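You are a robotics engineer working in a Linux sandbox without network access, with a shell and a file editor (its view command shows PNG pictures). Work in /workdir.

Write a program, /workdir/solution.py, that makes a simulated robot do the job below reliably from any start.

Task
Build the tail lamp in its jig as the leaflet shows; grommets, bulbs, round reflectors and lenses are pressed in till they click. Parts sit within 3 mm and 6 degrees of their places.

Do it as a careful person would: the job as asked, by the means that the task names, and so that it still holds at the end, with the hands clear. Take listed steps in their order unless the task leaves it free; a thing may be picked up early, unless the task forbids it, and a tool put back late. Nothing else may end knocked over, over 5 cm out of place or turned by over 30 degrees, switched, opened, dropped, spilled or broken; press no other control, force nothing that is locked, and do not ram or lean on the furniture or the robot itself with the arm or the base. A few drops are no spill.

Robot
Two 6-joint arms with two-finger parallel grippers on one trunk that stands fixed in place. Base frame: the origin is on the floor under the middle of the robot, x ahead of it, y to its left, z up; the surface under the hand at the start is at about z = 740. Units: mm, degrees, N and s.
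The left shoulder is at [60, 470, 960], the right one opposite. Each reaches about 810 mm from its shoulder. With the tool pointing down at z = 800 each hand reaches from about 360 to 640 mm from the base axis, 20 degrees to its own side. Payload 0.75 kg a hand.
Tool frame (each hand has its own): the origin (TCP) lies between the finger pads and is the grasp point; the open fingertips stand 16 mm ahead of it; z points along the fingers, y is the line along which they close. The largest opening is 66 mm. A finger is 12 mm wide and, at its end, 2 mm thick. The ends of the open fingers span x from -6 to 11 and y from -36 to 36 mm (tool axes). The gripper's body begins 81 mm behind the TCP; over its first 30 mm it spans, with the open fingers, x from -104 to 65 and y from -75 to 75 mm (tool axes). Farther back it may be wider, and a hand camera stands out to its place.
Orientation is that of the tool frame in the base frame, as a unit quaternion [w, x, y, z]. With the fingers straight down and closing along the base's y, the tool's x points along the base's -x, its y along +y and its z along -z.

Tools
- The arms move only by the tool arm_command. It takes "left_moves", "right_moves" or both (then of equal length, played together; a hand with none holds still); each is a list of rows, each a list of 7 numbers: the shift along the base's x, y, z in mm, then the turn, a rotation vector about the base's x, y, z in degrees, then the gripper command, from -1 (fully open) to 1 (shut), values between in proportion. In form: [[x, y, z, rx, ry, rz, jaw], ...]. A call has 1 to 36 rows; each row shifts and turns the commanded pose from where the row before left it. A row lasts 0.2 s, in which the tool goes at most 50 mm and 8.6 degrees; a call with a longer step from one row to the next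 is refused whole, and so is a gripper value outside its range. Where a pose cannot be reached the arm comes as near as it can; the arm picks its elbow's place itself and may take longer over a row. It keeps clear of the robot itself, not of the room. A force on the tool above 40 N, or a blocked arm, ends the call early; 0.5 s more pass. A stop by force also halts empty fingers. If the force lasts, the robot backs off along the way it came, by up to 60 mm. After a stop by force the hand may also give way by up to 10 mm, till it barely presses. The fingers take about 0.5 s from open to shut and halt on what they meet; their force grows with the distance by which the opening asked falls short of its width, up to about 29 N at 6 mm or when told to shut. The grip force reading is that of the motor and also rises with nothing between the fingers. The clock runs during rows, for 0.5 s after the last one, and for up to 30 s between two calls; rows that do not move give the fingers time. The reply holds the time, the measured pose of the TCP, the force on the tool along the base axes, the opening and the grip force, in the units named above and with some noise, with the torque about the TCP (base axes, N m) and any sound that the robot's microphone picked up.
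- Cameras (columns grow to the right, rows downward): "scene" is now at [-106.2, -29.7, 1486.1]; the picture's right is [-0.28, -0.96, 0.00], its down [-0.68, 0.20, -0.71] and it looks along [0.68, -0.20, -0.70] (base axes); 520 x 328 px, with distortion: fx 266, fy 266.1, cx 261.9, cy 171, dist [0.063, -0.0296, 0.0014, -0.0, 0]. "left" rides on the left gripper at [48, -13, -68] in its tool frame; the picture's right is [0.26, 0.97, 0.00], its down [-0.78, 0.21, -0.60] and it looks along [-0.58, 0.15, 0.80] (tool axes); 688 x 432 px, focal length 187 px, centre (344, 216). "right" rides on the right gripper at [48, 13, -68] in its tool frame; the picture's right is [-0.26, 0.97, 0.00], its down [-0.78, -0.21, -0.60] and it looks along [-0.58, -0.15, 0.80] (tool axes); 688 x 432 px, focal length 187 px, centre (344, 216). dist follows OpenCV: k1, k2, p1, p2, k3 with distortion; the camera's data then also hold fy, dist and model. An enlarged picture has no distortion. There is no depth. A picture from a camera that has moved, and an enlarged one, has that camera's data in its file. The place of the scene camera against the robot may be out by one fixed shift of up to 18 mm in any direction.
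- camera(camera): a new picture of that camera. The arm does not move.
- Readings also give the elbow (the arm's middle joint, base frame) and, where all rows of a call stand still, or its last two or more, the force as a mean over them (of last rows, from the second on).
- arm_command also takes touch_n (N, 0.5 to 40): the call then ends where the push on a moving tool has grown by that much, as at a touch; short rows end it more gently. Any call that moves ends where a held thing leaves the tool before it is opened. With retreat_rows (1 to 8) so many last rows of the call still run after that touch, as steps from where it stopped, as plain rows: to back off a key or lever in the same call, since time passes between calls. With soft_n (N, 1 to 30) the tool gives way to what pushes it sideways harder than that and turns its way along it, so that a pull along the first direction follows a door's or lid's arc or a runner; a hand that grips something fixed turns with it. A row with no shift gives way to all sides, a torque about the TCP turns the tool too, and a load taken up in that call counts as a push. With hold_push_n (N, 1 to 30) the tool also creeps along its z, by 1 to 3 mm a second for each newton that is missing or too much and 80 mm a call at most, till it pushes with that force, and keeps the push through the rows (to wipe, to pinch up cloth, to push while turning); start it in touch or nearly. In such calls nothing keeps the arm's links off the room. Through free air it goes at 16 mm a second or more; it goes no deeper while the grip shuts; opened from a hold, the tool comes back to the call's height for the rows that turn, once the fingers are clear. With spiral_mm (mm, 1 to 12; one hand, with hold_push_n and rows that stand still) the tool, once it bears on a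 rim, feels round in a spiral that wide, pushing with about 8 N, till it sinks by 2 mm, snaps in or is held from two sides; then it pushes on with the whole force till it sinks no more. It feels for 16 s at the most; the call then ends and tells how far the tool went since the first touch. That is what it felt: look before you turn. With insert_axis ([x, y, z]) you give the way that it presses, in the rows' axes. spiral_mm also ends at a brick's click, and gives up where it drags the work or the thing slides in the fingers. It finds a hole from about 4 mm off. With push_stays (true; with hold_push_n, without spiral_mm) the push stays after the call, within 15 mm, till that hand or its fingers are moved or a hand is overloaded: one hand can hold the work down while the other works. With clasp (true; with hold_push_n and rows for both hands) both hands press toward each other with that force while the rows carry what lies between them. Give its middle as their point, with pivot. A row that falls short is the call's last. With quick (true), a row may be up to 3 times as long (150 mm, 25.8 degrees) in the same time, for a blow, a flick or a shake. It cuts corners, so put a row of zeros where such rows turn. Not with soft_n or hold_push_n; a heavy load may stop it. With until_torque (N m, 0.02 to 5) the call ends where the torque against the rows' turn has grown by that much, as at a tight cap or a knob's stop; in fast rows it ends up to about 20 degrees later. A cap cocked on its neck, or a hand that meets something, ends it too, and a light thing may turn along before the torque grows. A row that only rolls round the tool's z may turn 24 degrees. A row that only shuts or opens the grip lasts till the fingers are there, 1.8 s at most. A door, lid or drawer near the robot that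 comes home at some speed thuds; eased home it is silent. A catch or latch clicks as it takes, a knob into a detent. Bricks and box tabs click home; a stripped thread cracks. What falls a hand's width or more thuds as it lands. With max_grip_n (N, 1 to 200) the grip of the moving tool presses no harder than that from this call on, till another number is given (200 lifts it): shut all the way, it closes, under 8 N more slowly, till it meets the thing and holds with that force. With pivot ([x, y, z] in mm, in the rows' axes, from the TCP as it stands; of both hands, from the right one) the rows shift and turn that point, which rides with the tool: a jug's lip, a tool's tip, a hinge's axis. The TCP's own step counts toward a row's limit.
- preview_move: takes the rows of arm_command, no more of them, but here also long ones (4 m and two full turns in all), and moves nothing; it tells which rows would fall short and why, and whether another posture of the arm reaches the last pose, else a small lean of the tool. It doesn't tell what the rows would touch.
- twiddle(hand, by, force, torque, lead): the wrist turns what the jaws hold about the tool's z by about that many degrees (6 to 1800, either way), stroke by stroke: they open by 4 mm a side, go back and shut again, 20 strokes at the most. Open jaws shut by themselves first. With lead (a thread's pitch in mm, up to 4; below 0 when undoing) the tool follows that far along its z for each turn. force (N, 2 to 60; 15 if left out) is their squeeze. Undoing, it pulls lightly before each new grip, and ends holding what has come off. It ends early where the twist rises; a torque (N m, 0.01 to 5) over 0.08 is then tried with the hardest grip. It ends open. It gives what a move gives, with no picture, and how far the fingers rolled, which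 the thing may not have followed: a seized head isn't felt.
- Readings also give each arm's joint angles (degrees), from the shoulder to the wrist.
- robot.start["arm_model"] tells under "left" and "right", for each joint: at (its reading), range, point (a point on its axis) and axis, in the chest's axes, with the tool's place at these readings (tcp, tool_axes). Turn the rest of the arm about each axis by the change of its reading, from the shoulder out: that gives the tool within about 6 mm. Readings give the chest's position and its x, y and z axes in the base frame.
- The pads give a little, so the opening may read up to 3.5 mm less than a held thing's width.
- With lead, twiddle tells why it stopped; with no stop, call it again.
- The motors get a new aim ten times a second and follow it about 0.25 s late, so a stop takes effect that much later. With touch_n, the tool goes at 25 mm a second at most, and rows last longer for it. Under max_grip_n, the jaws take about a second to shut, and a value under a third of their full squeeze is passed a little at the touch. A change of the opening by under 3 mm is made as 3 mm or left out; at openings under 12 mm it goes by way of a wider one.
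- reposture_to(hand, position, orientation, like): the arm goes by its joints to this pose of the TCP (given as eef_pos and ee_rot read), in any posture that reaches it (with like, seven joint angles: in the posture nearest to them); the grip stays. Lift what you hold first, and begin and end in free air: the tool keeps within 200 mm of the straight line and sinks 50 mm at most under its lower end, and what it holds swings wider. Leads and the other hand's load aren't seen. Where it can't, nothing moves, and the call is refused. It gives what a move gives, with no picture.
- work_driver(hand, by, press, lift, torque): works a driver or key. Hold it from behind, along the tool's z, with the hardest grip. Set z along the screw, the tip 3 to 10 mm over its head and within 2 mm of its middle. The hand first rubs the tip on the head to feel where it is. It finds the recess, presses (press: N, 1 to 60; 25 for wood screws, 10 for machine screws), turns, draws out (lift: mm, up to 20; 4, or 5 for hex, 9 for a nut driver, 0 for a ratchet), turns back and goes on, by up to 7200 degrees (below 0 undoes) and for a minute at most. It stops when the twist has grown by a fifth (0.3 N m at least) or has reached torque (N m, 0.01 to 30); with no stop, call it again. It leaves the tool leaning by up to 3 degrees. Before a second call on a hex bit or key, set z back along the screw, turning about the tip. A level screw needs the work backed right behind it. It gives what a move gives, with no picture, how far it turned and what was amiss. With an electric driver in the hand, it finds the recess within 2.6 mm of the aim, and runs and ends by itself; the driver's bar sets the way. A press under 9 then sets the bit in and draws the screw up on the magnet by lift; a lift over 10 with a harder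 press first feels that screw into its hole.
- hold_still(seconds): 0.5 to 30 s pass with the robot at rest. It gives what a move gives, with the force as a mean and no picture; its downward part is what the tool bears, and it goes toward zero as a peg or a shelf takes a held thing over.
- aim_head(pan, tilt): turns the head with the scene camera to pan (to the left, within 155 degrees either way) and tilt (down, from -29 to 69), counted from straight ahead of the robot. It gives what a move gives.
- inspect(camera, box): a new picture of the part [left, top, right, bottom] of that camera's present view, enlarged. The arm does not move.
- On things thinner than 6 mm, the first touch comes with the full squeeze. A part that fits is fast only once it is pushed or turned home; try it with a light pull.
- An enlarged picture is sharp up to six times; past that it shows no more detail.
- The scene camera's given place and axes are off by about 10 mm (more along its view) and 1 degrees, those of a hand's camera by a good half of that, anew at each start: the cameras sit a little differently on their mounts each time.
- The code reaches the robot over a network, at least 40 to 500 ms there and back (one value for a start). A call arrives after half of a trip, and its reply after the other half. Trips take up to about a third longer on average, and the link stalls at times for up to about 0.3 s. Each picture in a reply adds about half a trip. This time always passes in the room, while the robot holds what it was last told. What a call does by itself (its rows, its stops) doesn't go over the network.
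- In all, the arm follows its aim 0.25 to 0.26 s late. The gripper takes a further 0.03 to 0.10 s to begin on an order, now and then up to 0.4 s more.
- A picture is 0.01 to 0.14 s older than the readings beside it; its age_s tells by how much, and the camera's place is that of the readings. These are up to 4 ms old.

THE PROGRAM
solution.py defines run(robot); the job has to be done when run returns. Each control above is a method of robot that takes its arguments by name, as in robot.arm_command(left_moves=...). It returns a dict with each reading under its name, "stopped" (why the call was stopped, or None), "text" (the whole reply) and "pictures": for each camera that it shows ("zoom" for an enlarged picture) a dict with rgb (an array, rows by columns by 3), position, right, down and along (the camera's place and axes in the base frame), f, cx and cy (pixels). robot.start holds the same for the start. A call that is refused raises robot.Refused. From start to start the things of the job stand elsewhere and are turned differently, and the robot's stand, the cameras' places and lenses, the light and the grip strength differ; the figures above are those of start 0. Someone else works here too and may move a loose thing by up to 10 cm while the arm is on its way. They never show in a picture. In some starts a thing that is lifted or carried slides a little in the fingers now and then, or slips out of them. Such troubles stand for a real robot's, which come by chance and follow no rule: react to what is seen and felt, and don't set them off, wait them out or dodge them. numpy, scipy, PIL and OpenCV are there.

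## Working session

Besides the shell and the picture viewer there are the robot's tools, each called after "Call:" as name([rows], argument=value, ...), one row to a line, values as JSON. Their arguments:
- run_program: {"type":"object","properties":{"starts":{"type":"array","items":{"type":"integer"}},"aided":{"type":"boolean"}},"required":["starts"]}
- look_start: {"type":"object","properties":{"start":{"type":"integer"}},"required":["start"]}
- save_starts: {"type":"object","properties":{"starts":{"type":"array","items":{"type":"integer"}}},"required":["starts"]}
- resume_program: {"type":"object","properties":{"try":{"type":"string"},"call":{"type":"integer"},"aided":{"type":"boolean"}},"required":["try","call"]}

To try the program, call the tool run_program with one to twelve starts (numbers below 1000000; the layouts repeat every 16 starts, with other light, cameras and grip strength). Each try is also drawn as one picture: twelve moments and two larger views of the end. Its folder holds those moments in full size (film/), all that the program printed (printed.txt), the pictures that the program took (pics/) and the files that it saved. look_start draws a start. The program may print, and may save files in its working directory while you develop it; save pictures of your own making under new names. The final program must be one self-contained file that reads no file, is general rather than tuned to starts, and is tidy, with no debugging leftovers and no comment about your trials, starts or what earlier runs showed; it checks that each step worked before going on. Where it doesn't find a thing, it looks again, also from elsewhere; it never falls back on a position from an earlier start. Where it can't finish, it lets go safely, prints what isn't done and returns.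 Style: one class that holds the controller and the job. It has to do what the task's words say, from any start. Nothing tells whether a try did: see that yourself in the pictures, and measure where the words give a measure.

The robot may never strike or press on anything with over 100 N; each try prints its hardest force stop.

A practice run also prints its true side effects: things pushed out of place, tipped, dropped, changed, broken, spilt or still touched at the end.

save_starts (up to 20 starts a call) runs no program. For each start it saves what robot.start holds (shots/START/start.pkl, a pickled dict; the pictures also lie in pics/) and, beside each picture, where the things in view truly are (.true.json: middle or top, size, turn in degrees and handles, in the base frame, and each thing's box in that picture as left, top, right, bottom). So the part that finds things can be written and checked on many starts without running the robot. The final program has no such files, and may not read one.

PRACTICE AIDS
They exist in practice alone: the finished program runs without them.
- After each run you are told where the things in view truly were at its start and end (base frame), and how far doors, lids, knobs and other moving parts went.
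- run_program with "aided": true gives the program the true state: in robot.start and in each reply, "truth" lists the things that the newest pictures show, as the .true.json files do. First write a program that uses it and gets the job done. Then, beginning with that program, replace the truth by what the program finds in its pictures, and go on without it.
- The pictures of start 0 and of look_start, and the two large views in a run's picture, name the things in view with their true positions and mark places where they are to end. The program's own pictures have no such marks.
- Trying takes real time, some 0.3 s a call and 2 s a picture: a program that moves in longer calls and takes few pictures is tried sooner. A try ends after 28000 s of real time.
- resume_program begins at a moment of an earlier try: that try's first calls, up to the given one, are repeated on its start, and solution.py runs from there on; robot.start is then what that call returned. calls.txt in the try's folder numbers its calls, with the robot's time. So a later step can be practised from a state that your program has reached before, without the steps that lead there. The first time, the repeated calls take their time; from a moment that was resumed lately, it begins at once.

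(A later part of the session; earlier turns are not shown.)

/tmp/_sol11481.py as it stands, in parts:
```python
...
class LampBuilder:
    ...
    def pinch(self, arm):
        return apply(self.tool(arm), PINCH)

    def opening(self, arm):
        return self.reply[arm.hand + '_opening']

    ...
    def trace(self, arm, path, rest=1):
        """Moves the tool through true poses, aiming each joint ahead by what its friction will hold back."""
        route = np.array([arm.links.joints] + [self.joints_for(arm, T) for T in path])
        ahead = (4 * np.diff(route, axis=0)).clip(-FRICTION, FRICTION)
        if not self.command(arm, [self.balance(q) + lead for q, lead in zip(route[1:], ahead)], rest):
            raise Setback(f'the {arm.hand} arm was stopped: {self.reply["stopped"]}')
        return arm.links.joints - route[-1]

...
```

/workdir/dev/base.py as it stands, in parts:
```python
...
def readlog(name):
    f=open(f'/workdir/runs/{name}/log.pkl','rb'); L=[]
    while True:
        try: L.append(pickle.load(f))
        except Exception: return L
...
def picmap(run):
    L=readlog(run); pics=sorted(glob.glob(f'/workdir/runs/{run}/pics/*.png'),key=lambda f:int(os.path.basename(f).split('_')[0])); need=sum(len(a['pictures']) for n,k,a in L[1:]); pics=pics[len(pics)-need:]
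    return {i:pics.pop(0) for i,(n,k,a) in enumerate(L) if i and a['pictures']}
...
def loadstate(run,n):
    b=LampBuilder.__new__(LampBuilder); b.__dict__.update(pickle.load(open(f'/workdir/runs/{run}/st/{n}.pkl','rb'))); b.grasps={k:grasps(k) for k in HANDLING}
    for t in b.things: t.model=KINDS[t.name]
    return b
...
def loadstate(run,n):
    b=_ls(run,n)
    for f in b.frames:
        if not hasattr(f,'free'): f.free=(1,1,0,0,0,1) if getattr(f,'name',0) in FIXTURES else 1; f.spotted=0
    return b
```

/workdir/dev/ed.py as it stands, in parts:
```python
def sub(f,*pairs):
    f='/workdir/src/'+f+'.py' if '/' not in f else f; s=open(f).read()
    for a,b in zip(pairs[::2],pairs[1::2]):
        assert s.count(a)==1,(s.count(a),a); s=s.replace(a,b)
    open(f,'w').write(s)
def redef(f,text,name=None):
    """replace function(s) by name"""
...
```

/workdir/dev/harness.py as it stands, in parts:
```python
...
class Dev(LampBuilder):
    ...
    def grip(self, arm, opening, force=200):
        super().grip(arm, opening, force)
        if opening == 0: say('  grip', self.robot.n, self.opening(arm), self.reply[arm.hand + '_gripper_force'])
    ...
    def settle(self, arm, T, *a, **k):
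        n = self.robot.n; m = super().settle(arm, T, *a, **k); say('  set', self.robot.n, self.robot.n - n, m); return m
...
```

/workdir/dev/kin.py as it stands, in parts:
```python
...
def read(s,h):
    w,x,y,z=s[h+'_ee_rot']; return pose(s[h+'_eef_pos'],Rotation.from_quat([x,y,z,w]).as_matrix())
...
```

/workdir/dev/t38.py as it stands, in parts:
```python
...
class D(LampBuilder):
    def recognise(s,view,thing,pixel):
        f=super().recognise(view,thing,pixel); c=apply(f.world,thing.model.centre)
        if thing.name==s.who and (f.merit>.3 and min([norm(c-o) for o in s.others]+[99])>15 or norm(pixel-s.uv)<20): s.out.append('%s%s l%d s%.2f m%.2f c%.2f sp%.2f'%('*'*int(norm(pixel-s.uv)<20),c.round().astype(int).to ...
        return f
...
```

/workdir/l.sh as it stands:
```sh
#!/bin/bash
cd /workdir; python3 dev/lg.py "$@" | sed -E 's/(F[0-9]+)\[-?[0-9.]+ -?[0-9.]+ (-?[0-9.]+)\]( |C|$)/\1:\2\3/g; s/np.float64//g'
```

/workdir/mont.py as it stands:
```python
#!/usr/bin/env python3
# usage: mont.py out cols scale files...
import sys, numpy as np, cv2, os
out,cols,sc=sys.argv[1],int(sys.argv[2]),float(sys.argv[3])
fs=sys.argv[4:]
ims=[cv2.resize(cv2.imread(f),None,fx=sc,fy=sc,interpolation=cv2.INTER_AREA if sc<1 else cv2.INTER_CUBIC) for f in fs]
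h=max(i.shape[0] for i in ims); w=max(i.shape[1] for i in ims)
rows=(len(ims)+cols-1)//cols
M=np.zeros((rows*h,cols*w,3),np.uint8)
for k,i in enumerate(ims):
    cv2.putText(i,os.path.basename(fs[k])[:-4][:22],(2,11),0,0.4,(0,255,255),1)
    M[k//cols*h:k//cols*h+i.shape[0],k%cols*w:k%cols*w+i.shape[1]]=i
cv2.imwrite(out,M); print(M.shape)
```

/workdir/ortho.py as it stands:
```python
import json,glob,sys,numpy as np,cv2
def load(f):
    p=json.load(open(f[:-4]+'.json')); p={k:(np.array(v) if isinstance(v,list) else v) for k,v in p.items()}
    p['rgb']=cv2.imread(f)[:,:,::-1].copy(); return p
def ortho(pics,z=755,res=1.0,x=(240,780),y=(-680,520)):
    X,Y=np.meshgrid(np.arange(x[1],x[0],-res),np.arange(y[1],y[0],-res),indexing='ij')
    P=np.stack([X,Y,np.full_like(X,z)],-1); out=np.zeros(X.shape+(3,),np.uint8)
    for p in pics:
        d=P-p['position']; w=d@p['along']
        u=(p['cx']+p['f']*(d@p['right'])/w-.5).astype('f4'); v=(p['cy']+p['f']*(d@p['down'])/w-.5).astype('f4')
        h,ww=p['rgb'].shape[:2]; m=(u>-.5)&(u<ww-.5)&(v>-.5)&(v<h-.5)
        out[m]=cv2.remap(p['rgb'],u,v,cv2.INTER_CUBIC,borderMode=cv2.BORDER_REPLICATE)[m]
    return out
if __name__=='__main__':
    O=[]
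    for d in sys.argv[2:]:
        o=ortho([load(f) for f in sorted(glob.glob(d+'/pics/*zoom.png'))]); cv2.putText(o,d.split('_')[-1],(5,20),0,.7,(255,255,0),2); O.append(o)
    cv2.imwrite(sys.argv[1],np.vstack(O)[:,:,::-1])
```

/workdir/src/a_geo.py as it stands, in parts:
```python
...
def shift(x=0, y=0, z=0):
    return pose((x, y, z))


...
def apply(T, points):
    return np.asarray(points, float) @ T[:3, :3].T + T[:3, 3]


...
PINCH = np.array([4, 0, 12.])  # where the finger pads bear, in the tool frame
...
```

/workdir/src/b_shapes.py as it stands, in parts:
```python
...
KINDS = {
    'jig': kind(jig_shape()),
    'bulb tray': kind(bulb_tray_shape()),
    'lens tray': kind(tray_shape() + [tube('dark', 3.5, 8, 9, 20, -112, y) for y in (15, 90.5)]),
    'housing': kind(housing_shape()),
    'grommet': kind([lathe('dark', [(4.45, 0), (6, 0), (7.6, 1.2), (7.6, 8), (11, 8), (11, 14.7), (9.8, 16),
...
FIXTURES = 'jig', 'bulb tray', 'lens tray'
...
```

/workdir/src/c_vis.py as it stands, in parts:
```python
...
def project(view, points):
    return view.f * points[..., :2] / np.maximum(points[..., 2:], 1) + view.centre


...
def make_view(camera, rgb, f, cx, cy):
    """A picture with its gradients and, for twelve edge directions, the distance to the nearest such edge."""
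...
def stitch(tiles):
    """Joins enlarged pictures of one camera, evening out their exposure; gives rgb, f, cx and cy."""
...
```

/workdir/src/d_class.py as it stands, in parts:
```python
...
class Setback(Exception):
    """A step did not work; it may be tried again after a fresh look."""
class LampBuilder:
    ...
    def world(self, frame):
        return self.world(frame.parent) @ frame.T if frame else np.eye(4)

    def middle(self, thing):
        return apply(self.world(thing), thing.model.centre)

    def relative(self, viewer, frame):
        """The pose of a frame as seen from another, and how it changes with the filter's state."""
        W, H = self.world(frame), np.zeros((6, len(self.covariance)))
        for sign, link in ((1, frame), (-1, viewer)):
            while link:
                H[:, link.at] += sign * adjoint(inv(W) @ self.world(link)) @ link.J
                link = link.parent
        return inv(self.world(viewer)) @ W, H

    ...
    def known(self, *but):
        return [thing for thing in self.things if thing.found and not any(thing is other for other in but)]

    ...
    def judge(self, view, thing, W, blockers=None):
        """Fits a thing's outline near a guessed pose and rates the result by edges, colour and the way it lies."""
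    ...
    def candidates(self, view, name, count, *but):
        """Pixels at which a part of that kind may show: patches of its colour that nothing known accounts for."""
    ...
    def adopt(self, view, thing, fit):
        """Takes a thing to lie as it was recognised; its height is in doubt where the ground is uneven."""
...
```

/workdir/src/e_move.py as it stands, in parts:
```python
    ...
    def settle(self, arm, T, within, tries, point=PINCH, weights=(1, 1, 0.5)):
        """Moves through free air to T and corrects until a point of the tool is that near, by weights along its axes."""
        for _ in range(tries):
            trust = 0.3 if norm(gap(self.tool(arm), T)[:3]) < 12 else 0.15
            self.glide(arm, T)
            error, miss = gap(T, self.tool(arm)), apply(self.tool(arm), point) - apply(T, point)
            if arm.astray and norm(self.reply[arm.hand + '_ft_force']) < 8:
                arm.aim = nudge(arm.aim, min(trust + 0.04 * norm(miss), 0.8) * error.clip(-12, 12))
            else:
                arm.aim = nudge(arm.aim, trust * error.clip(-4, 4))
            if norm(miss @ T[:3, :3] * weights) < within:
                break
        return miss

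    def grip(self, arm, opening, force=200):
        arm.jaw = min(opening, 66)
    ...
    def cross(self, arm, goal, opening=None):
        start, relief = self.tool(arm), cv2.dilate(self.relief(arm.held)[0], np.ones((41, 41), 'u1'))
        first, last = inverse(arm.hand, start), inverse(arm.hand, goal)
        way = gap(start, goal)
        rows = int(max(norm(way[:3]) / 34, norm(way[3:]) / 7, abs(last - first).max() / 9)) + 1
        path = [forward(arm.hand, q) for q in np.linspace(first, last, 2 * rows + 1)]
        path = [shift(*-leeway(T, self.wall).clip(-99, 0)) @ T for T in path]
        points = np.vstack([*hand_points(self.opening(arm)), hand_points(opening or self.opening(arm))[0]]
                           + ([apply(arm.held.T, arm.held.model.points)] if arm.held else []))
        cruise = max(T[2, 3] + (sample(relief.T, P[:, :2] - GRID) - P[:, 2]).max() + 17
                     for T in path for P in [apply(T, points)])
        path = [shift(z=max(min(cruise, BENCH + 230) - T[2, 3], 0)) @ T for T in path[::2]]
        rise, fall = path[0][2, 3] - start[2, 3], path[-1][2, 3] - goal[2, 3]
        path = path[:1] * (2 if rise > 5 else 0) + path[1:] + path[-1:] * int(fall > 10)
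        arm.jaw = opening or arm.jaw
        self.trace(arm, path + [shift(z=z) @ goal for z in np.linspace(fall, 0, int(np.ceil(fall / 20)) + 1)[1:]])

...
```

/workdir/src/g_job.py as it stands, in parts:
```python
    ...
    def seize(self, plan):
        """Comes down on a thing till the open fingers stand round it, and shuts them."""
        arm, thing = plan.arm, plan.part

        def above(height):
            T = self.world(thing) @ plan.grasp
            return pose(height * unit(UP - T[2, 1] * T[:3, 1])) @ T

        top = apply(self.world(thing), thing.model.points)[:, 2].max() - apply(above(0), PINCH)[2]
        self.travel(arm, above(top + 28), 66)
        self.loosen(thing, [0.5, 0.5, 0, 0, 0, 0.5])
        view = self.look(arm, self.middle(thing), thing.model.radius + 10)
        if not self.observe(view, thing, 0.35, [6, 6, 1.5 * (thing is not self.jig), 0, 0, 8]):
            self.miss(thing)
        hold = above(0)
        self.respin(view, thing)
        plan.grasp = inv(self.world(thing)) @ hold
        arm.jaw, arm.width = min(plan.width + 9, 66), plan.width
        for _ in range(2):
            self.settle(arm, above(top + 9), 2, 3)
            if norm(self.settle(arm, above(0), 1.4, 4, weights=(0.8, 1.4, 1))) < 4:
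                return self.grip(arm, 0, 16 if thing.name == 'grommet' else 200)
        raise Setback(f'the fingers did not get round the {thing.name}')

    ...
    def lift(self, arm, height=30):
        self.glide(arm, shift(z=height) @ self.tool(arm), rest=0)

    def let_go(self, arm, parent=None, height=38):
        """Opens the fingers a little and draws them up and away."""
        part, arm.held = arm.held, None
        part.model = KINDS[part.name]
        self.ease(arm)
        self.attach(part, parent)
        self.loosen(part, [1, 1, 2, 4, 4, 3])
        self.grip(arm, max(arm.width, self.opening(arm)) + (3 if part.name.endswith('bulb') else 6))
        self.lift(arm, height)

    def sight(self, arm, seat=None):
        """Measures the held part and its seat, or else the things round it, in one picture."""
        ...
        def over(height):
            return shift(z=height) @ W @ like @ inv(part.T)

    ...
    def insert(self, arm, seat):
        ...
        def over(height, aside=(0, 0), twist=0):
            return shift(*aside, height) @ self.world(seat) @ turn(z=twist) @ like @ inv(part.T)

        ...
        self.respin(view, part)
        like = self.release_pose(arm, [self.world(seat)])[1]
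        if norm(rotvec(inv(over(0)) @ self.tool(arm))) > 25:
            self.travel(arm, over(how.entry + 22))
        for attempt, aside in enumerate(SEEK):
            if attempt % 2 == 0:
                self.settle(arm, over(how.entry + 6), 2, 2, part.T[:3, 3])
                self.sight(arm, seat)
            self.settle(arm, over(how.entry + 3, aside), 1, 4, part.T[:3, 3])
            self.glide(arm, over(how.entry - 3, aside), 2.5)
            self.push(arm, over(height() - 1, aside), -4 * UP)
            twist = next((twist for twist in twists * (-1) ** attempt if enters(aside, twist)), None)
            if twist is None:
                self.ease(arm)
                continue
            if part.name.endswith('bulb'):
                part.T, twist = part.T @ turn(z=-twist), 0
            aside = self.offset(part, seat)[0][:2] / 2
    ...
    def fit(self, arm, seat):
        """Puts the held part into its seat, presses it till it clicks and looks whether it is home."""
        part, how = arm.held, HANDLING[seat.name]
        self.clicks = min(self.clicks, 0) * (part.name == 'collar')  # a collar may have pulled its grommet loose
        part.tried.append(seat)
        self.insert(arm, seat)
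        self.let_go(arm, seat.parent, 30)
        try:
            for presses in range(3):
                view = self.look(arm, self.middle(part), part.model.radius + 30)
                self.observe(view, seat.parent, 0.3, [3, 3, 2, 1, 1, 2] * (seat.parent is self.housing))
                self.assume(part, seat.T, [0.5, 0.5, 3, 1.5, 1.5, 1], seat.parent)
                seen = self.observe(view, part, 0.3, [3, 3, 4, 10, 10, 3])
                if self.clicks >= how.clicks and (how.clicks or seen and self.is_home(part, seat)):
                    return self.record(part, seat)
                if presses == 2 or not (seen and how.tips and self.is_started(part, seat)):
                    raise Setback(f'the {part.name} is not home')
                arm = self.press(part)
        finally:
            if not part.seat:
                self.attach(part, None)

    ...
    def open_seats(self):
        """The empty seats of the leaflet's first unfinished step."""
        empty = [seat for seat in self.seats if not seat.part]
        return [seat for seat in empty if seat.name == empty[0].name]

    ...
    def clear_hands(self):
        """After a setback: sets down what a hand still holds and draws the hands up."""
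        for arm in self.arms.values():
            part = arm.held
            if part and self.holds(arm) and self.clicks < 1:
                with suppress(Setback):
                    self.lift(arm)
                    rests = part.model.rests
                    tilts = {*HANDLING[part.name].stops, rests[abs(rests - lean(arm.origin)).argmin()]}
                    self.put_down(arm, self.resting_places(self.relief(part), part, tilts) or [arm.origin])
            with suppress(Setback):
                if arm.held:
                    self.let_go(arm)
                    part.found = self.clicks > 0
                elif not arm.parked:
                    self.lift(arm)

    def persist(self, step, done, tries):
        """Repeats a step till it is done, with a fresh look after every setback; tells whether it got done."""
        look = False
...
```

```bash
cd /workdir; cat dev/ed.py; cat dev/t38.py; cat dev/base.py | head -80; cat dev/x8.py; cat mk.sh
```

```text
def sub(f,*pairs):
    f='/workdir/src/'+f+'.py' if '/' not in f else f; s=open(f).read()
    for a,b in zip(pairs[::2],pairs[1::2]):
        assert s.count(a)==1,(s.count(a),a); s=s.replace(a,b)
    open(f,'w').write(s)
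def redef(f,text,name=None):
    """replace function(s) by name"""
    import re
    f='/workdir/src/'+f+'.py'; s=open(f).read(); text=text.strip('\n')
    ind=re.match(r' *',text).group(); name=name or re.search(r"def (\w+)",text).group(1)
    m=re.search(r'^(%s@staticmethod\n)?%sdef %s\(.*\n(?:(?:%s .*)?\n)*'%(ind,ind,name,ind),s,re.M); assert m,name
    tail=len(m.group())-len(m.group().rstrip('\n'))
    open(f,'w').write(s[:m.start()]+text+'\n'*tail+s[m.end():])
# replay a survey: t38.py START:STATE:name ...
exec(open('dev/t37.py').read().split("\nif __name__")[0])
class D(LampBuilder):
    def recognise(s,view,thing,pixel):
        f=super().recognise(view,thing,pixel); c=apply(f.world,thing.model.centre)
        if thing.name==s.who and (f.merit>.3 and min([norm(c-o) for o in s.others]+[99])>15 or norm(pixel-s.uv)<20): s.out.append('%s%s l%d s%.2f m%.2f c%.2f sp%.2f'%('*'*int(norm(pixel-s.uv)<20),c.round().astype(int).tolist(),lean(f.world),f.score,f.merit,f.colour,f.spill))
        return f
def resurvey(run,s,name,at):
    L=readlog(run); P=picmap(run); b=loadstate(run,s); b.__class__=D; b.who=name; b.out=[]
    ns=sorted(int(os.path.basename(f)[:-4]) for f in glob.glob(f'runs/{run}/st/*.pkl')); b0=loadstate(run,max(k for k in ns if k<s))
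    v=make_view(b.head,*stitch([dict(L[i][2]['pictures']['zoom'],rgb=cv2.imread(P[i])[:,:,::-1]) for i in range(s-7,s+1)]))
    part=next(x for x,y in zip(b.things,b0.things) if len(x.tried)>len(y.tried)); part.found=False
    for x in b.things:
        if hasattr(x,'fit'): x.fit.propped=getattr(x.fit,'propped',False)
    b.others=[b.middle(x) for x in b.loose(name)]; b.uv=project(v,apply(inv(b.world(b.head)),at if at else (0,0,0)))
    b.take_stock(v); return b,v,part
if __name__=='__main__':
  I=[]
  for a in sys.argv[2:]:
    st,s=a.split(':'); run='029_start'+st; name,n,s,t,k=next(d for d in drops(run) if d[2]==int(s)); t0=time.time()
    b,v,part=resurvey(run,s,name,t and t['centre'])
    print(a,name,t and (t['centre'],t['tilt']),'=>',(b.middle(part).round().tolist(),round(lean(b.world(part))),round(part.fit.merit,2)) if part.found else None,'%.0fs'%(time.time()-t0),*(['|',*sorted(set(b.out))] if os.environ.get('V') else []),flush=True)
    if t or part.found:
        eye=inv(b.world(b.head)); T=eye@b.world(part); im=(255*(v.rgb/255)**.7).astype('u1')
        if part.found: Pn=outline(v,part.model.shape,T,b.blockers(v,part,T),2)[0]; uv=(project(v,apply(T,Pn))+.5).astype(int); im[uv[:,1],uv[:,0]]=0,255,0
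        u,w=project(v,apply(eye,t['centre'] if t else b.middle(part))).astype(int); r=100 if 'lens' in name else 50
        im=cv2.copyMakeBorder(im,r,r,r,r,0)[w:w+2*r,u:u+2*r]
        if im.size: im=cv2.resize(im,(200,200),interpolation=cv2.INTER_CUBIC); cv2.putText(im,a,(3,14),0,.5,(255,0,0),2); I.append(im)
  sheet(I,7,sys.argv[1])
import sys,glob,json,pickle,time,os
os.environ.setdefault('OMP_NUM_THREADS','1'); os.environ.setdefault('OPENBLAS_NUM_THREADS','1')
open('/tmp/_sol%d.py'%os.getpid(),'w').write(SRC:=''.join(open(f).read() for f in sorted(glob.glob('/workdir/src/*.py'))))
exec(compile(SRC,'/tmp/_sol%d.py'%os.getpid(),'exec'))
sys.path.insert(0,'/workdir')
from ortho import load
np.set_printoptions(precision=2,suppress=True,linewidth=170)
def campose(p):
    U,_,Vt=np.linalg.svd(np.c_[p['right'],p['down'],p['along']]); return pose(p['position'],U@Vt)
def oldsurvey(i):
    d=glob.glob(f'/workdir/runs/00[567]_start{i}')[0]
    return [load(f) for f in sorted(glob.glob(d+'/pics/*zoom.png'))],pickle.load(open(d+'/truth.pkl','rb'))
def draw(view,bodies,sc=1,img=None,step=3,gamma=.75):
    img=cv2.resize((255*(view.rgb/255)**gamma).astype('u1'),None,fx=sc,fy=sc,interpolation=cv2.INTER_CUBIC) if img is None else img
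    cols=[(0,255,0),(0,255,255),(255,0,255),(255,255,0)]
    for k,(m,T) in enumerate(bodies):
        P,D,_=outline(view,m,T,bodies[:k]+bodies[k+1:],step=step/sc)
        uv=((project(view,apply(T,P))+.5)*sc).astype(int); img[uv[:,1],uv[:,0]]=cols[k%4]
    return img
def sheet(I,cols,name='v/a.png',sc=1):
    I=[cv2.resize(i,None,fx=sc,fy=sc,interpolation=cv2.INTER_AREA) for i in I]
    h=max(i.shape[0] for i in I); w=max(i.shape[1] for i in I); M=np.zeros((-(-len(I)//cols)*h,cols*w,3),'u1')
    for k,i in enumerate(I): M[k//cols*h:k//cols*h+i.shape[0],k%cols*w:k%cols*w+i.shape[1]]=i
    cv2.imwrite(name,M[:,:,::-1])
def readlog(name):
    f=open(f'/workdir/runs/{name}/log.pkl','rb'); L=[]
    while True:
        try: L.append(pickle.load(f))
        except Exception: return L
def readpose(a,h):
    w,x,y,z=a[h+'_ee_rot']; return pose(a[h+'_eef_pos'],Rotation.from_quat([x,y,z,w]).as_matrix())
def picmap(run):
    L=readlog(run); pics=sorted(glob.glob(f'/workdir/runs/{run}/pics/*.png'),key=lambda f:int(os.path.basename(f).split('_')[0])); need=sum(len(a['pictures']) for n,k,a in L[1:]); pics=pics[len(pics)-need:]
    return {i:pics.pop(0) for i,(n,k,a) in enumerate(L) if i and a['pictures']}
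def observations(runs,pick):
    for run in runs:
        P=picmap(run)
        for d in pickle.load(open(f'/workdir/v/obs_{run}.pkl','rb')):
            d=Record(**d)
            if pick(d):
                d.view=make_view(None,cv2.imread(P[d.n])[:,:,::-1].copy(),d.f,*(d.centre+.5)); d.fingers=[(finger_shape(d.opening),inv(d.cam))]; yield d
def crop(d,T,model,r=110,img=None):
    u,v=project(d.view,apply(T,model.centre)).astype(int); I=cv2.copyMakeBorder(d.view.rgb if img is None else img,r,r,r,r,0); return I[v:v+2*r,u:u+2*r].copy()
def loadstate(run,n):
    b=LampBuilder.__new__(LampBuilder); b.__dict__.update(pickle.load(open(f'/workdir/runs/{run}/st/{n}.pkl','rb'))); b.grasps={k:grasps(k) for k in HANDLING}
    for t in b.things: t.model=KINDS[t.name]
    return b
def viewat(b,L,P,n):
    name,k,a=L[n]; p=list(a['pictures'].values())[0]; rgb=cv2.imread(P[n])[:,:,::-1].copy()
    b.reply=next(x[2] for x in L[n::-1] if 'left_opening' in x[2]); arm=b.arms[k['camera']]
    b.follow(arm,b.camera_pose(p)@inv(MOUNT[arm.hand])); return make_view(arm.camera,rgb,p['f'],p['cx'],p['cy'])
_ls=loadstate
def loadstate(run,n):
    b=_ls(run,n)
    for f in b.frames:
        if not hasattr(f,'free'): f.free=(1,1,0,0,0,1) if getattr(f,'name',0) in FIXTURES else 1; f.spotted=0
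    return b
START=int(os.getcwd().split('start')[-1]) if 'start' in os.getcwd() else 0
RNG=np.random.default_rng(START)
class X(Dev):
    dropped=(); bad=0
    def trace(self, arm, path, rest=1):
        p=arm.held
        if p and getattr(self,'cur',None) and len(path)>6 and p.name not in self.dropped and norm(path[0][:2,3]-path[-1][:2,3])>40:
            self.dropped+=(p.name,); k=int(RNG.uniform(.25,1)*len(path))+1
            super().trace(arm,path[:k],0); jaw=arm.jaw; arm.jaw=min(arm.width+6,66); self.command(arm,[],3); arm.jaw=jaw; self.command(arm,[],3)
            say('DROP',p.name,self.robot.n,k,len(path),self.middle(p).round()); raise Setback('test drop')
        return super().trace(arm,path,rest)
    def clear_hands(self):
        self.bad+=1; super().clear_hands()
    def record(self,part,seat):
        self.bad=0; super().record(part,seat)
    def advance(self):
        if len(self.seats)==20:
            S=self.seats; k=START%3; w=START%2
            self.seats=[S[0],S[1+k],S[4+k],S[8] if w else S[7],S[11] if w else S[13],S[15+w],S[17],S[18],S[19]]
        if self.bad>4:
            s=self.open_seats()[0]; say('GIVEUP',s.name); self.bad=0
            if s.name=='housing': raise Quit()
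            self.seats=[x for x in self.seats if x is not s]
        if all(s.part for s in self.seats): raise Quit()
        super().advance()
def main(r):
    global SMAX
    full=START%16 in (1,4); SMAX=9 if full else 40
    b=(Dev if full else X)(r)
    try: b.build()
    finally: b.save(); b.snap(None,b.middle(b.housing)); import resource; u=resource.getrusage(0); say('END cpu %.0f rss %d'%(u.ru_utime,u.ru_maxrss/1e3))
#!/bin/bash
cd /workdir; if [ -n "$1" ]; then cat src/*.py dev/harness.py "$@" > solution.py; else cat src/*.py > solution.py; fi; python3 -m py_compile solution.py; wc -l solution.py
```

```bash
cd /workdir; cat dev/harness.py 2>/dev/null || ls dev; cat dev/full.py; cat s.sh t.sh
```

```text
# ======================= dev harness
import pickle, time, sys, traceback, os, glob
np.set_printoptions(precision=1, suppress=True, linewidth=200)
NAMES = {'lamp jig': 'jig', 'lamp housing': 'housing', 'reflector bowl': 'bowl', 'steel collar': 'collar', 'round reflector': 'reflector', 'rubber grommet': 'grommet'}
LOG = open('dbg.txt', 'w')
def say(*a): print(*a, file=LOG, flush=True)
TMAX, SMAX = 2600, 7
class Quit(Exception): pass
class Recorder:
    def __init__(s, robot): s.r = robot; s.start = robot.start; s.n = 0; s.truth = robot.start.get('truth'); s.f = open('log.pkl', 'wb'); s.put('start', {}, robot.start); s.clock = robot.start.get('clock', 0)
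    def put(s, name, k, a):
        a = dict(a); a['pictures'] = {k: dict(p, rgb=None) for k, p in (a.get('pictures') or {}).items()}; pickle.dump((name, k, a), s.f); s.f.flush()
    def __getattr__(s, name):
        def call(**k):
            a = getattr(s.r, name)(**k); s.n += 1; s.put(name, k, a); s.truth = a.get('truth') or s.truth; s.clock = a.get('clock', s.clock)
            if a.get('stopped') or a.get('heard') not in (None, 'snap'): say('!!', s.n, a.get('stopped'), a.get('heard'))
            return a
        return call
def overlay(view, items, name, crop=True):
    img = (255 * (view.rgb / 255) ** .75).astype('u1')
    for (shape, T, blk), col in zip(items, [(255, 0, 0), (0, 255, 0), (0, 255, 255)]):
        P, _, _ = outline(view, shape, T, blk, step=4); uv = (project(view, apply(T, P)) + .5).astype(int); img[uv[:, 1], uv[:, 0]] = col
    os.makedirs('o', exist_ok=True); cv2.putText(img, name, (4, 14), 0, .5, (255, 255, 0), 1); cv2.imwrite('o/' + name.split()[0] + '.jpg', img[:, :, ::-1], [1, 93])
class Dev(LampBuilder):
    clicked = property(lambda s: s.clicks > 0)
    def sighting(self, view, frame, model=None):
        T, H = self.relative(view.camera, frame); fit = super().sighting(view, frame, model); n = getattr(frame, 'name', 'fingers')
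        around = (lambda _: []) if model else self.surroundings(view, frame, T); model = model or self.assembly(frame)
        if view.size[0] < 1000:
            say('  see', self.robot.n, n, 'sc %.2f' % fit.score, 'innov', gap(T, fit.T), 'sd', np.sqrt(np.diag(H @ self.covariance @ H.T)))
            overlay(view, [(model.shape, T, around(T)), (model.shape, fit.T, around(fit.T))], '%04d_%s%s %.2f' % (self.robot.n, n.replace(' ', ''), 'W' * os.path.exists('o/%04d_%s.jpg' % (self.robot.n, n.replace(' ', ''))), fit.score))
        return fit
    def surprise(self, r, H):
        s = super().surprise(r, H)
        if s > 15: say('  NIS%.0f' % s)
        return s
    def recognise(self, view, thing, pixel):
        fit = super().recognise(view, thing, pixel)
        if view.camera is not self.head:
            T = self.relative(view.camera, thing)[0]; say('  rec', self.robot.n, thing.name, 'sc %.2f m %.2f' % (fit.score, fit.merit), 'lean %.0f' % lean(fit.world), 'moved', apply(fit.world, thing.model.centre) - self.middle(thing))
            overlay(view, [(thing.model.shape, T, []), (thing.model.shape, fit.T, [])], '%04d_R%s %.2f' % (self.robot.n, thing.name.replace(' ', ''), fit.score))
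        return fit
    def take_stock(self, view):
        super().take_stock(view); eye = inv(self.world(self.head)); img = view.rgb.copy()
        B = [(x.model.shape, eye @ self.world(x)) for x in self.known()]
        for k, (m, T) in enumerate(B):
            P, _, _ = outline(view, m, T, B[:k] + B[k + 1:], step=1.5); uv = (project(view, apply(T, P)) + .5).astype(int); img[uv[:, 1], uv[:, 0]] = [(0, 255, 0), (0, 255, 255), (255, 0, 255), (255, 255, 0)][k % 4]
        os.makedirs('o', exist_ok=True); cv2.imwrite('o/%04d_survey.jpg' % self.robot.n, img[:, :, ::-1], [1, 93]); say('survey', self.robot.n, 'missing', [x.name for x in self.things if not x.found])
    def advance(self):
        self.save()
        if self.robot.clock > TMAX or getattr(self, 'setbacks', 0) > SMAX: raise Quit()
        super().advance()
    def place_jig(self):
        self.save(); super().place_jig()
    def slide_jig(self, p):
        say('SLIDE', p.arm.hand, self.world(self.jig)[:2, 3], round(bearing(self.world(self.jig)[:, 0])), '->', p.goal[:2, 3], round(bearing(p.goal[:, 0]))); super().slide_jig(p); say('SLID', self.world(self.jig)[:2, 3], round(bearing(self.world(self.jig)[:, 0])))
    def respin(self, view, part):
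        T = part.T; super().respin(view, part)
        if part.name.endswith('bulb') and view.camera is not self.head: say('  spin', self.robot.n, '%.0f' % ((gap(T, part.T)[5] + 90) % 180 - 90), 'margin %.1f' % (part.votes[0] - part.votes[5:56].max()), self.err(part).split(']')[-1])
    def plan(self, part, seats):
        p = self.last = super().plan(part, seats); return p
    def examine(self, arm, part, azimuth):
        say('EXAM', part.name, self.middle(part).round(), 'lean %.0f cost %.1f' % (lean(self.world(part)), self.last.cost), arm.hand); super().examine(arm, part, azimuth); say('  ', self.err(part))
    def take(self, p):
        arm, part, grasp = p.arm, p.part, p.grasp; T = self.world(part) @ grasp
        say('TAKE', part.name, arm.hand, 'w%.0f cost %.1f gtilt %.0f slant %.0f' % (p.width, p.cost, np.degrees(np.arctan2(-grasp[2, 0], -grasp[2, 2])), 180 - lean(T)), 'seat', p.seat and p.seat.T[:2, 3], 'stop', None if p.stop is None else (p.stop[:3, 3].round(), round(lean(p.stop))))
        super().take(p)
    def grip(self, arm, opening, force=200):
        super().grip(arm, opening, force)
        if opening == 0: say('  grip', self.robot.n, self.opening(arm), self.reply[arm.hand + '_gripper_force'])
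    def fit(self, arm, seat):
        self.cur = arm.held, seat; self.curseat = seat; t = self.robot.clock; self.tries = 0
        try: super().fit(arm, seat); say('DONE', seat.name, 'tries', self.tries, 'C' * self.clicked, 't=%.0f' % self.robot.clock, self.offset(seat.part, seat)[0], self.err(seat.part))
        finally: self.cur = None
    def press(self, part):
        d, a = self.offset(part, self.curseat); say('PRESS', self.robot.n, d, '%.1f' % a); self.cur = None; arm = super().press(part); say('  slant %.0f' % (180 - lean(self.tool(arm))), arm.hand); return arm
    def push(self, arm, T, force, rows=3):
        cur = getattr(self, 'cur', None)
        r = super().push(arm, T, force, rows); d, a = self.offset(*cur) if cur else (self.pinch(arm), 0)
        say('  F%.0f' % norm(force), self.robot.n, d, '%.1f' % a, np.round(self.reply[arm.hand + '_ft_force']), self.opening(arm), 'C' * self.clicked); return r
    def glide(self, arm, T, speed=10, rest=1):
        cur = getattr(self, 'cur', None) if speed == 2.5 else None
        if cur: self.tries += 1; say('  hover', self.robot.n, self.offset(*cur)[0])
        r = super().glide(arm, T, speed, rest)
        if cur: d, a = self.offset(*cur); say('  F0', self.robot.n, d, '%.1f' % a, np.round(self.reply[arm.hand + '_ft_force']), self.opening(arm), 'C' * self.clicked)
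        return r
    def settle(self, arm, T, *a, **k):
        n = self.robot.n; m = super().settle(arm, T, *a, **k); say('  set', self.robot.n, self.robot.n - n, m); return m
    def sight(self, arm, seat=None):
        T = arm.held.T; v = super().sight(arm, seat); say('  inhand', self.robot.n, gap(T @ shift(z=HANDLING[arm.held.name].low), arm.held.T @ shift(z=HANDLING[arm.held.name].low))); return v
    def clear_hands(self):
        say('SETBACK', self.robot.n, sys.exc_info()[1]); self.setbacks = getattr(self, 'setbacks', 0) + 1; super().clear_hands()
    def err(self, thing):
        c = [t for t in self.robot.truth or [] if NAMES.get(t['name'], t['name']) == thing.name]
        if not c: return '?'
        t = min(c, key=lambda t: norm(self.middle(thing) - t['centre'])); W = self.world(thing)
        return 'e%s %stilt %.0f/%s' % (self.middle(thing) - t['centre'], 'yaw %.0f/%.0f ' % (bearing(W[:, 0]) % 180, t.get('yaw') % 180) if thing.model.symmetry else '', lean(W), t.get('tilt'))
    def save(self):
        d = dict(self.__dict__); d.pop('robot'); d.pop('grasps'); d.pop('last', 0); d['reply'] = {k: x for k, x in self.reply.items() if k != 'pictures'}
        os.makedirs('st', exist_ok=True); pickle.dump(d, open('st/%d.pkl' % self.robot.n, 'wb')); say('STATE', self.robot.n, 't=%.0f' % self.robot.clock)
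    @classmethod
    def load(cls, r, name, n):
        b = cls.__new__(cls); b.__dict__.update(pickle.load(open(f'/workdir/runs/{name}/st/{n}.pkl', 'rb'))); b.robot = r; r.n = n
        b.grasps = {name: grasps(name) for name in HANDLING}
        for t in b.things: t.model = KINDS[t.name]
        return b
    def state(self, arm, tag=''):
        h = arm.hand; say(' ', tag, self.robot.n, 'pinch', self.pinch(arm), 'F', self.reply[h + '_ft_force'], 'open', self.opening(arm), self.reply[h + '_gripper_force'])
    def snap(self, arm, point, radius=45):
        self.glance(point)
def run(robot):
    r = Recorder(robot)
    try: main(r)
    except Quit: say('END quit')
    except Exception: traceback.print_exc(file=sys.stdout); traceback.print_exc(file=LOG)
def main(r):
    b=Dev(r); b.build(); b.save(); b.snap(None,b.middle(b.housing)); import resource; u=resource.getrusage(0); say('END cpu %.0f rss %d'%(u.ru_utime,u.ru_maxrss/1e3))
#!/bin/bash
# s.sh RUN START [from to]: short log
cd /workdir; ./l.sh "$@" | sed -E 's/rec [0-9]+ [a-z ]+ sc ([0-9.]+) m ([0-9.-]+) /r\1\/\2 /g; s/the force on the tool passed its limit//; s/\(the readings are.*//; s/ F1[5-9]:7[0-9.]+//g; s/; the commanded pose.*one//; s/ stop None//; s/ survey [0-9]+ missing \[\]//' | grep -v '^@[0-9]*$'
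#!/bin/bash
# t.sh RUN: tries per part
cd /workdir; for d in runs/$1_*; do echo -n "${d#runs/}: "; awk '/^TAKE/{t++} /^PRESS/{p++} /^SETBACK/{printf "!%s ",$2} /^DONE/{for(i=2;$i!="tries";i++); n=substr($2,1,1) (i>3?substr($3,1,1):""); printf "%s%s%s%s ", n,($(i+1)>1?$(i+1):""),(t>1?"/t" t:""),(p?"/p" p:""); t=p=0} /^END/{printf "%s",$0}' $d/dbg.txt; echo; done
```

```bash
cd /workdir; cat > /tmp/e2.py <<'E'
exec(open('dev/ed.py').read())
redef('d_class','''
    def find(self, view, name, least):
        """Looks for the missing parts of one kind, in their seats and all over a view, and adopts the good readings."""
        model, tried, fits = KINDS[name], [], []
        missing = [thing for thing in self.things if thing.name == name and not thing.found]
        seats = [seat for seat in self.open_seats() if seat.name == name and seat.parent.found]

        def worth(fit):
            taken = any(norm(fit.middle - self.middle(other)) < 0.7 * min(model.radius, 45) for other in self.known()
                        if other.model.radius < 100 and (other.name == name or not other.seat))
            doubts = sum(label == name and norm(fit.middle - spot) < 15 for label, spot in self.mirages)
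            return -9 if taken or fit.score < 0.3 else fit.merit - 0.25 * doubts

        while missing:
            pixels = self.candidates(view, name, len(missing) + (2 if model.radius > 40 else 6))
            fits = fits or [self.judge(view, missing[0], shift(z=3) @ self.world(seat)) for seat in seats]
            for pixel in pixels:
                if all(norm(pixel - other) > 0.25 * model.radius * view.scale for other in tried):
                    tried.append(pixel)
                    fits.append(self.recognise(view, missing[0], pixel))
                    if worth(fits[-1]) > 0.7 and (fits[-1].spill < 0.15 or model.radius > 40):
                        break
            if not fits or max(map(worth, fits)) < least:
                return
            part, fit = missing.pop(0), max(fits, key=worth)
            self.adopt(view, part, fit)
            part.spotted = fit.middle
''')
E
python3 /tmp/e2.py; (V=1 python3 dev/t38.py v/a1.png 66:264 70:503 73:275 75:239 70:188 71:240 66:453 72:442 78:938 & V=1 python3 dev/t38.py v/a2.png 75:345 78:235 73:499 75:753 78:142 70:812 71:673 66:908 70:701 72:329; wait) 2>&1 | cut -c1-420; python3 mont.py v/a.png 1 1 v/a1.png v/a2.png
```

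```text
75:345 white bulb ([483.0, 1.0, 795.0], 0) => ([485.0, 4.0, 794.0], 7, np.float64(0.72)) 15s |
66:264 bowl ([369.0, -112.0, 779.0], 0) => ([374.0, -109.0, 778.0], 1, np.float64(0.87)) 20s | *[374, -109, 778] l0 s0.67 m0.87 c0.71 sp0.00
78:235 collar ([394.0, -118.0, 778.0], 0) => ([385.0, -115.0, 788.0], 3, np.float64(0.9)) 9s | *[385, -115, 788] l3 s0.67 m0.90 c0.78 sp0.00
70:503 bowl ([345.0, 65.0, 789.0], 0) => ([342.0, 66.0, 789.0], 1, np.float64(0.74)) 13s | [342, 66, 789] l1 s0.61 m0.74 c0.80 sp0.00
73:499 red lens ([392.0, -17.0, 804.0], 0) => ([405.0, -17.0, 785.0], 2, np.float64(0.68)) 11s | [386, -18, 811] l2 s0.87 m0.65 c0.82 sp0.00 [405, -17, 785] l2 s0.80 m0.68 c0.88 sp0.00
73:275 bowl ([365.0, -15.0, 789.0], 0) => ([367.0, -16.0, 785.0], 0, np.float64(0.87)) 10s | [363, -16, 790] l0 s0.74 m0.78 c0.79 sp0.00
75:753 amber lens ([363.0, 8.0, 804.0], 0) => ([376.0, 12.0, 783.0], 1, np.float64(0.89)) 12s | [376, 12, 783] l1 s0.85 m0.89 c0.96 sp0.00
75:239 collar ([540.0, -106.0, 748.0], 70) => None 9s | *[541, -103, 748] l66 s0.38 m0.29 c0.33 sp0.00
70:188 grommet None => ([385.0, -28.0, 769.0], 14, np.float64(0.47)) 6s |
78:142 grommet None => ([357.0, -12.0, 761.0], 2, np.float64(0.79)) 12s |
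71:240 collar ([302.0, -52.0, 784.0], 20) => ([312.0, -51.0, 771.0], 19, np.float64(0.77)) 6s | *[312, -51, 771] l19 s0.79 m0.72 c0.95 sp0.00
70:812 red lens ([451.0, 78.0, 764.0], 174) => ([452.0, 78.0, 758.0], 179, np.float64(0.53)) 12s | [451, 78, 759] l178 s0.60 m0.52 c0.28 sp0.09 [452, 78, 759] l179 s0.61 m0.53 c0.28 sp0.07
66:453 red lens ([502.0, 183.0, 767.0], 180) => ([503.0, 188.0, 768.0], 178, np.float64(0.59)) 12s | *[502, 188, 769] l177 s0.56 m0.59 c0.49 sp0.01 [501, 188, 768] l1 s0.68 m0.41 c0.33 sp0.02
72:442 red lens ([422.0, 35.0, 766.0], 166) => ([425.0, 30.0, 759.0], 178, np.float64(0.55)) 15s | [423, 29, 759] l178 s0.54 m0.53 c0.76 sp0.15 [425, 30, 759] l178 s0.55 m0.55 c0.70 sp0.11
71:673 red lens ([437.0, 91.0, 784.0], 22) => ([434.0, 91.0, 782.0], 17, np.float64(0.37)) 20s | *[445, 88, 760] l178 s0.23 m0.19 c0.71 sp0.10 [434, 91, 782] l17 s0.62 m0.37 c0.69 sp0.02
66:908 amber lens None => ([329.0, 101.0, 767.0], 178, np.float64(0.77)) 8s | [329, 100, 768] l178 s0.63 m0.77 c0.71 sp0.02
70:701 amber bulb ([404.0, 17.0, 771.0], 0) => ([414.0, 18.0, 751.0], 4, np.float64(0.78)) 7s | *[414, 18, 751] l4 s0.69 m0.78 c0.74 sp0.10
72:329 amber bulb ([332.0, -98.0, 787.0], 6) => ([334.0, -100.0, 781.0], 7, np.float64(0.84)) 7s | *[334, -100, 781] l6 s0.74 m0.84 c0.91 sp0.00
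78:938 red lens ([498.0, 60.0, 788.0], 23) => None 38s | *[512, 69, 768] l0 s0.41 m0.24 c0.88 sp0.32
(800, 1400, 3)
```

View /workdir/v/a.png

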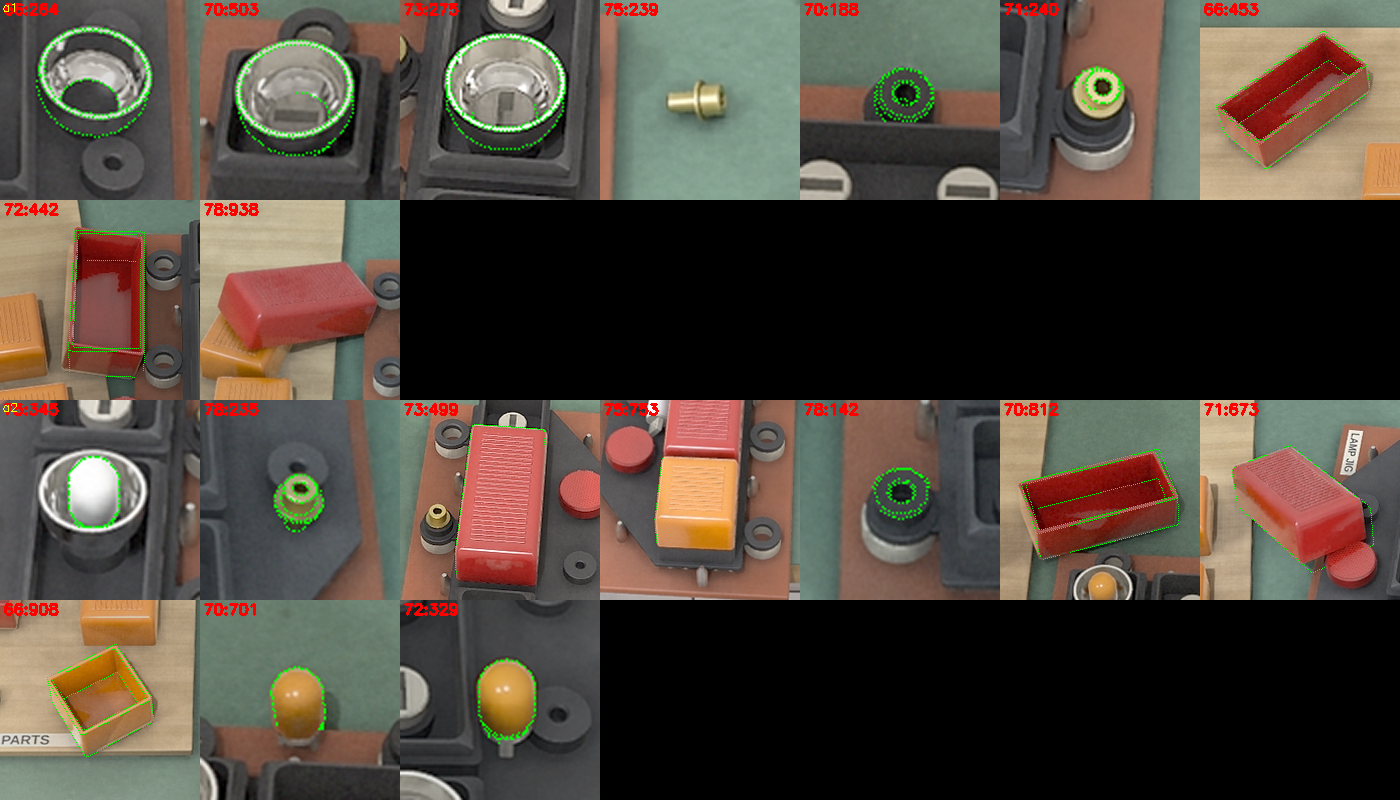

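```bash
cd /workdir; cat > /tmp/e3.py <<'E'
exec(open('dev/ed.py').read())
sub('e_move','''        path = path[:1] * (2 if rise > 5 else 0) + path[1:] + path[-1:] * int(fall > 10)
        arm.jaw = opening or arm.jaw
''','''        if rise > 5:
            self.trace(arm, path[:1], 0)
        arm.jaw, path = opening or arm.jaw, path[1:] + path[-1:] * int(fall > 10)
''','''                break
        return miss
''','''                break
        arm.astray |= norm(miss) > 5
        return miss
''')
sub('g_job','''    def let_go(self, arm, parent=None, height=38):
        """Opens the fingers a little and draws them up and away."""''','''    def let_go(self, arm, parent=None):
        """Opens the fingers a little and draws them up till they are clear of the part."""''',
'''        self.lift(arm, height)

    def sight''','''        self.lift(arm, max(self.top(part) - self.pinch(arm)[2], 5) + 25)

    def sight''',
'''        top = apply(self.world(thing), thing.model.points)[:, 2].max() - apply(above(0), PINCH)[2]
''','''        top = self.top(thing) - apply(above(0), PINCH)[2]
''',
'self.let_go(arm, seat.parent, 30)','self.let_go(arm, seat.parent)',
'''            self.settle(arm, over(how.entry + 3, aside), 1, 4, part.T[:3, 3])
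''','''            if self.settle(arm, over(how.entry + 3, aside), 1, 4, part.T[:3, 3])[2] > 5:
                raise Setback(f'something is in the way of the {part.name}')
''',
'''                elif not arm.parked:
                    self.lift(arm)
''','''                elif not arm.parked:
                    if self.opening(arm) > arm.jaw + 4:
                        self.grip(arm, self.opening(arm) + 10)
                    self.lift(arm)
''')
sub('d_class','''    def relative(self, viewer, frame):''','''    def top(self, thing):
        return apply(self.world(thing), thing.model.points)[:, 2].max()

    def relative(self, viewer, frame):''')
sub('/workdir/dev/harness.py','''        for t in b.things: t.model = KINDS[t.name]
''','''        for t in b.things: t.model = KINDS[t.name]
        for f in b.frames:
            if not hasattr(f,'free'): f.free=(1,1,0,0,0,1) if getattr(f,'name',0) in FIXTURES else 1; f.spotted=0
''')
E
python3 /tmp/e3.py; cat > dev/t39.py <<'E'
exec(open('dev/t38.py').read().split("\nif __name__")[0])
run='029_start75'; s=239; L=readlog(run); P=picmap(run); b=loadstate(run,s)
v=make_view(b.head,*stitch([dict(L[i][2]['pictures']['zoom'],rgb=cv2.imread(P[i])[:,:,::-1]) for i in range(s-7,s+1)]))
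u,w=project(v,apply(inv(b.world(b.head)),[540,-106,748])).astype(int)
log=np.log(cv2.GaussianBlur(v.rgb.astype('f4'),(0,0),1)+8); green=log[...,1]-np.maximum(log[...,0],log[...,2]-.05)>.08; r,g,bb=np.moveaxis(log-np.median(log[green],0),2,0)
for a in (r-g,bb-g,g): print(a[w-6:w+8:2,u-16:u+14:3]); print()
E
python3 dev/t39.py
```

```text
[[0.01 0.04 0.06 0.08 0.22 0.36 0.35 0.34 0.32 0.1 ]
 [0.15 0.22 0.24 0.27 0.3  0.35 0.35 0.34 0.32 0.16]
 [0.27 0.32 0.32 0.33 0.31 0.31 0.3  0.29 0.3  0.26]
 [0.28 0.3  0.29 0.29 0.29 0.31 0.28 0.29 0.31 0.3 ]
 [0.26 0.3  0.3  0.31 0.32 0.34 0.33 0.33 0.32 0.27]
 [0.17 0.25 0.26 0.27 0.29 0.33 0.31 0.31 0.28 0.18]
 [0.04 0.09 0.1  0.1  0.15 0.26 0.24 0.22 0.18 0.08]]

[[-0.02 -0.03 -0.04 -0.05 -0.15 -0.41 -0.33 -0.33 -0.3  -0.2 ]
 [-0.09 -0.17 -0.19 -0.21 -0.22 -0.37 -0.31 -0.3  -0.28 -0.32]
 [-0.17 -0.23 -0.24 -0.23 -0.15 -0.17 -0.11 -0.1  -0.15 -0.32]
 [-0.09 -0.1  -0.11 -0.12 -0.08 -0.13 -0.09 -0.11 -0.17 -0.33]
 [-0.12 -0.15 -0.2  -0.24 -0.23 -0.32 -0.29 -0.32 -0.32 -0.31]
 [-0.2  -0.34 -0.36 -0.35 -0.36 -0.42 -0.41 -0.43 -0.38 -0.27]
 [-0.06 -0.16 -0.17 -0.16 -0.22 -0.36 -0.41 -0.37 -0.32 -0.2 ]]

[[-0.11 -0.12 -0.14 -0.15 -0.02 -0.16  0.05  0.1   0.06 -0.32]
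 [-0.04  0.01  0.01  0.01  0.14 -0.02  0.21  0.26  0.15 -0.48]
 [ 0.05  0.23  0.26  0.27  0.36  0.22  0.52  0.55  0.34 -0.43]
 [ 0.23  0.5   0.52  0.52  0.51  0.25  0.54  0.52  0.33 -0.39]
 [ 0.12  0.29  0.24  0.18  0.18 -0.    0.17  0.14  0.08 -0.36]
 [-0.25 -0.25 -0.27 -0.31 -0.29 -0.27 -0.16 -0.17 -0.15 -0.38]
 [-0.3  -0.44 -0.58 -0.69 -0.68 -0.45 -0.45 -0.44 -0.44 -0.53]]
```

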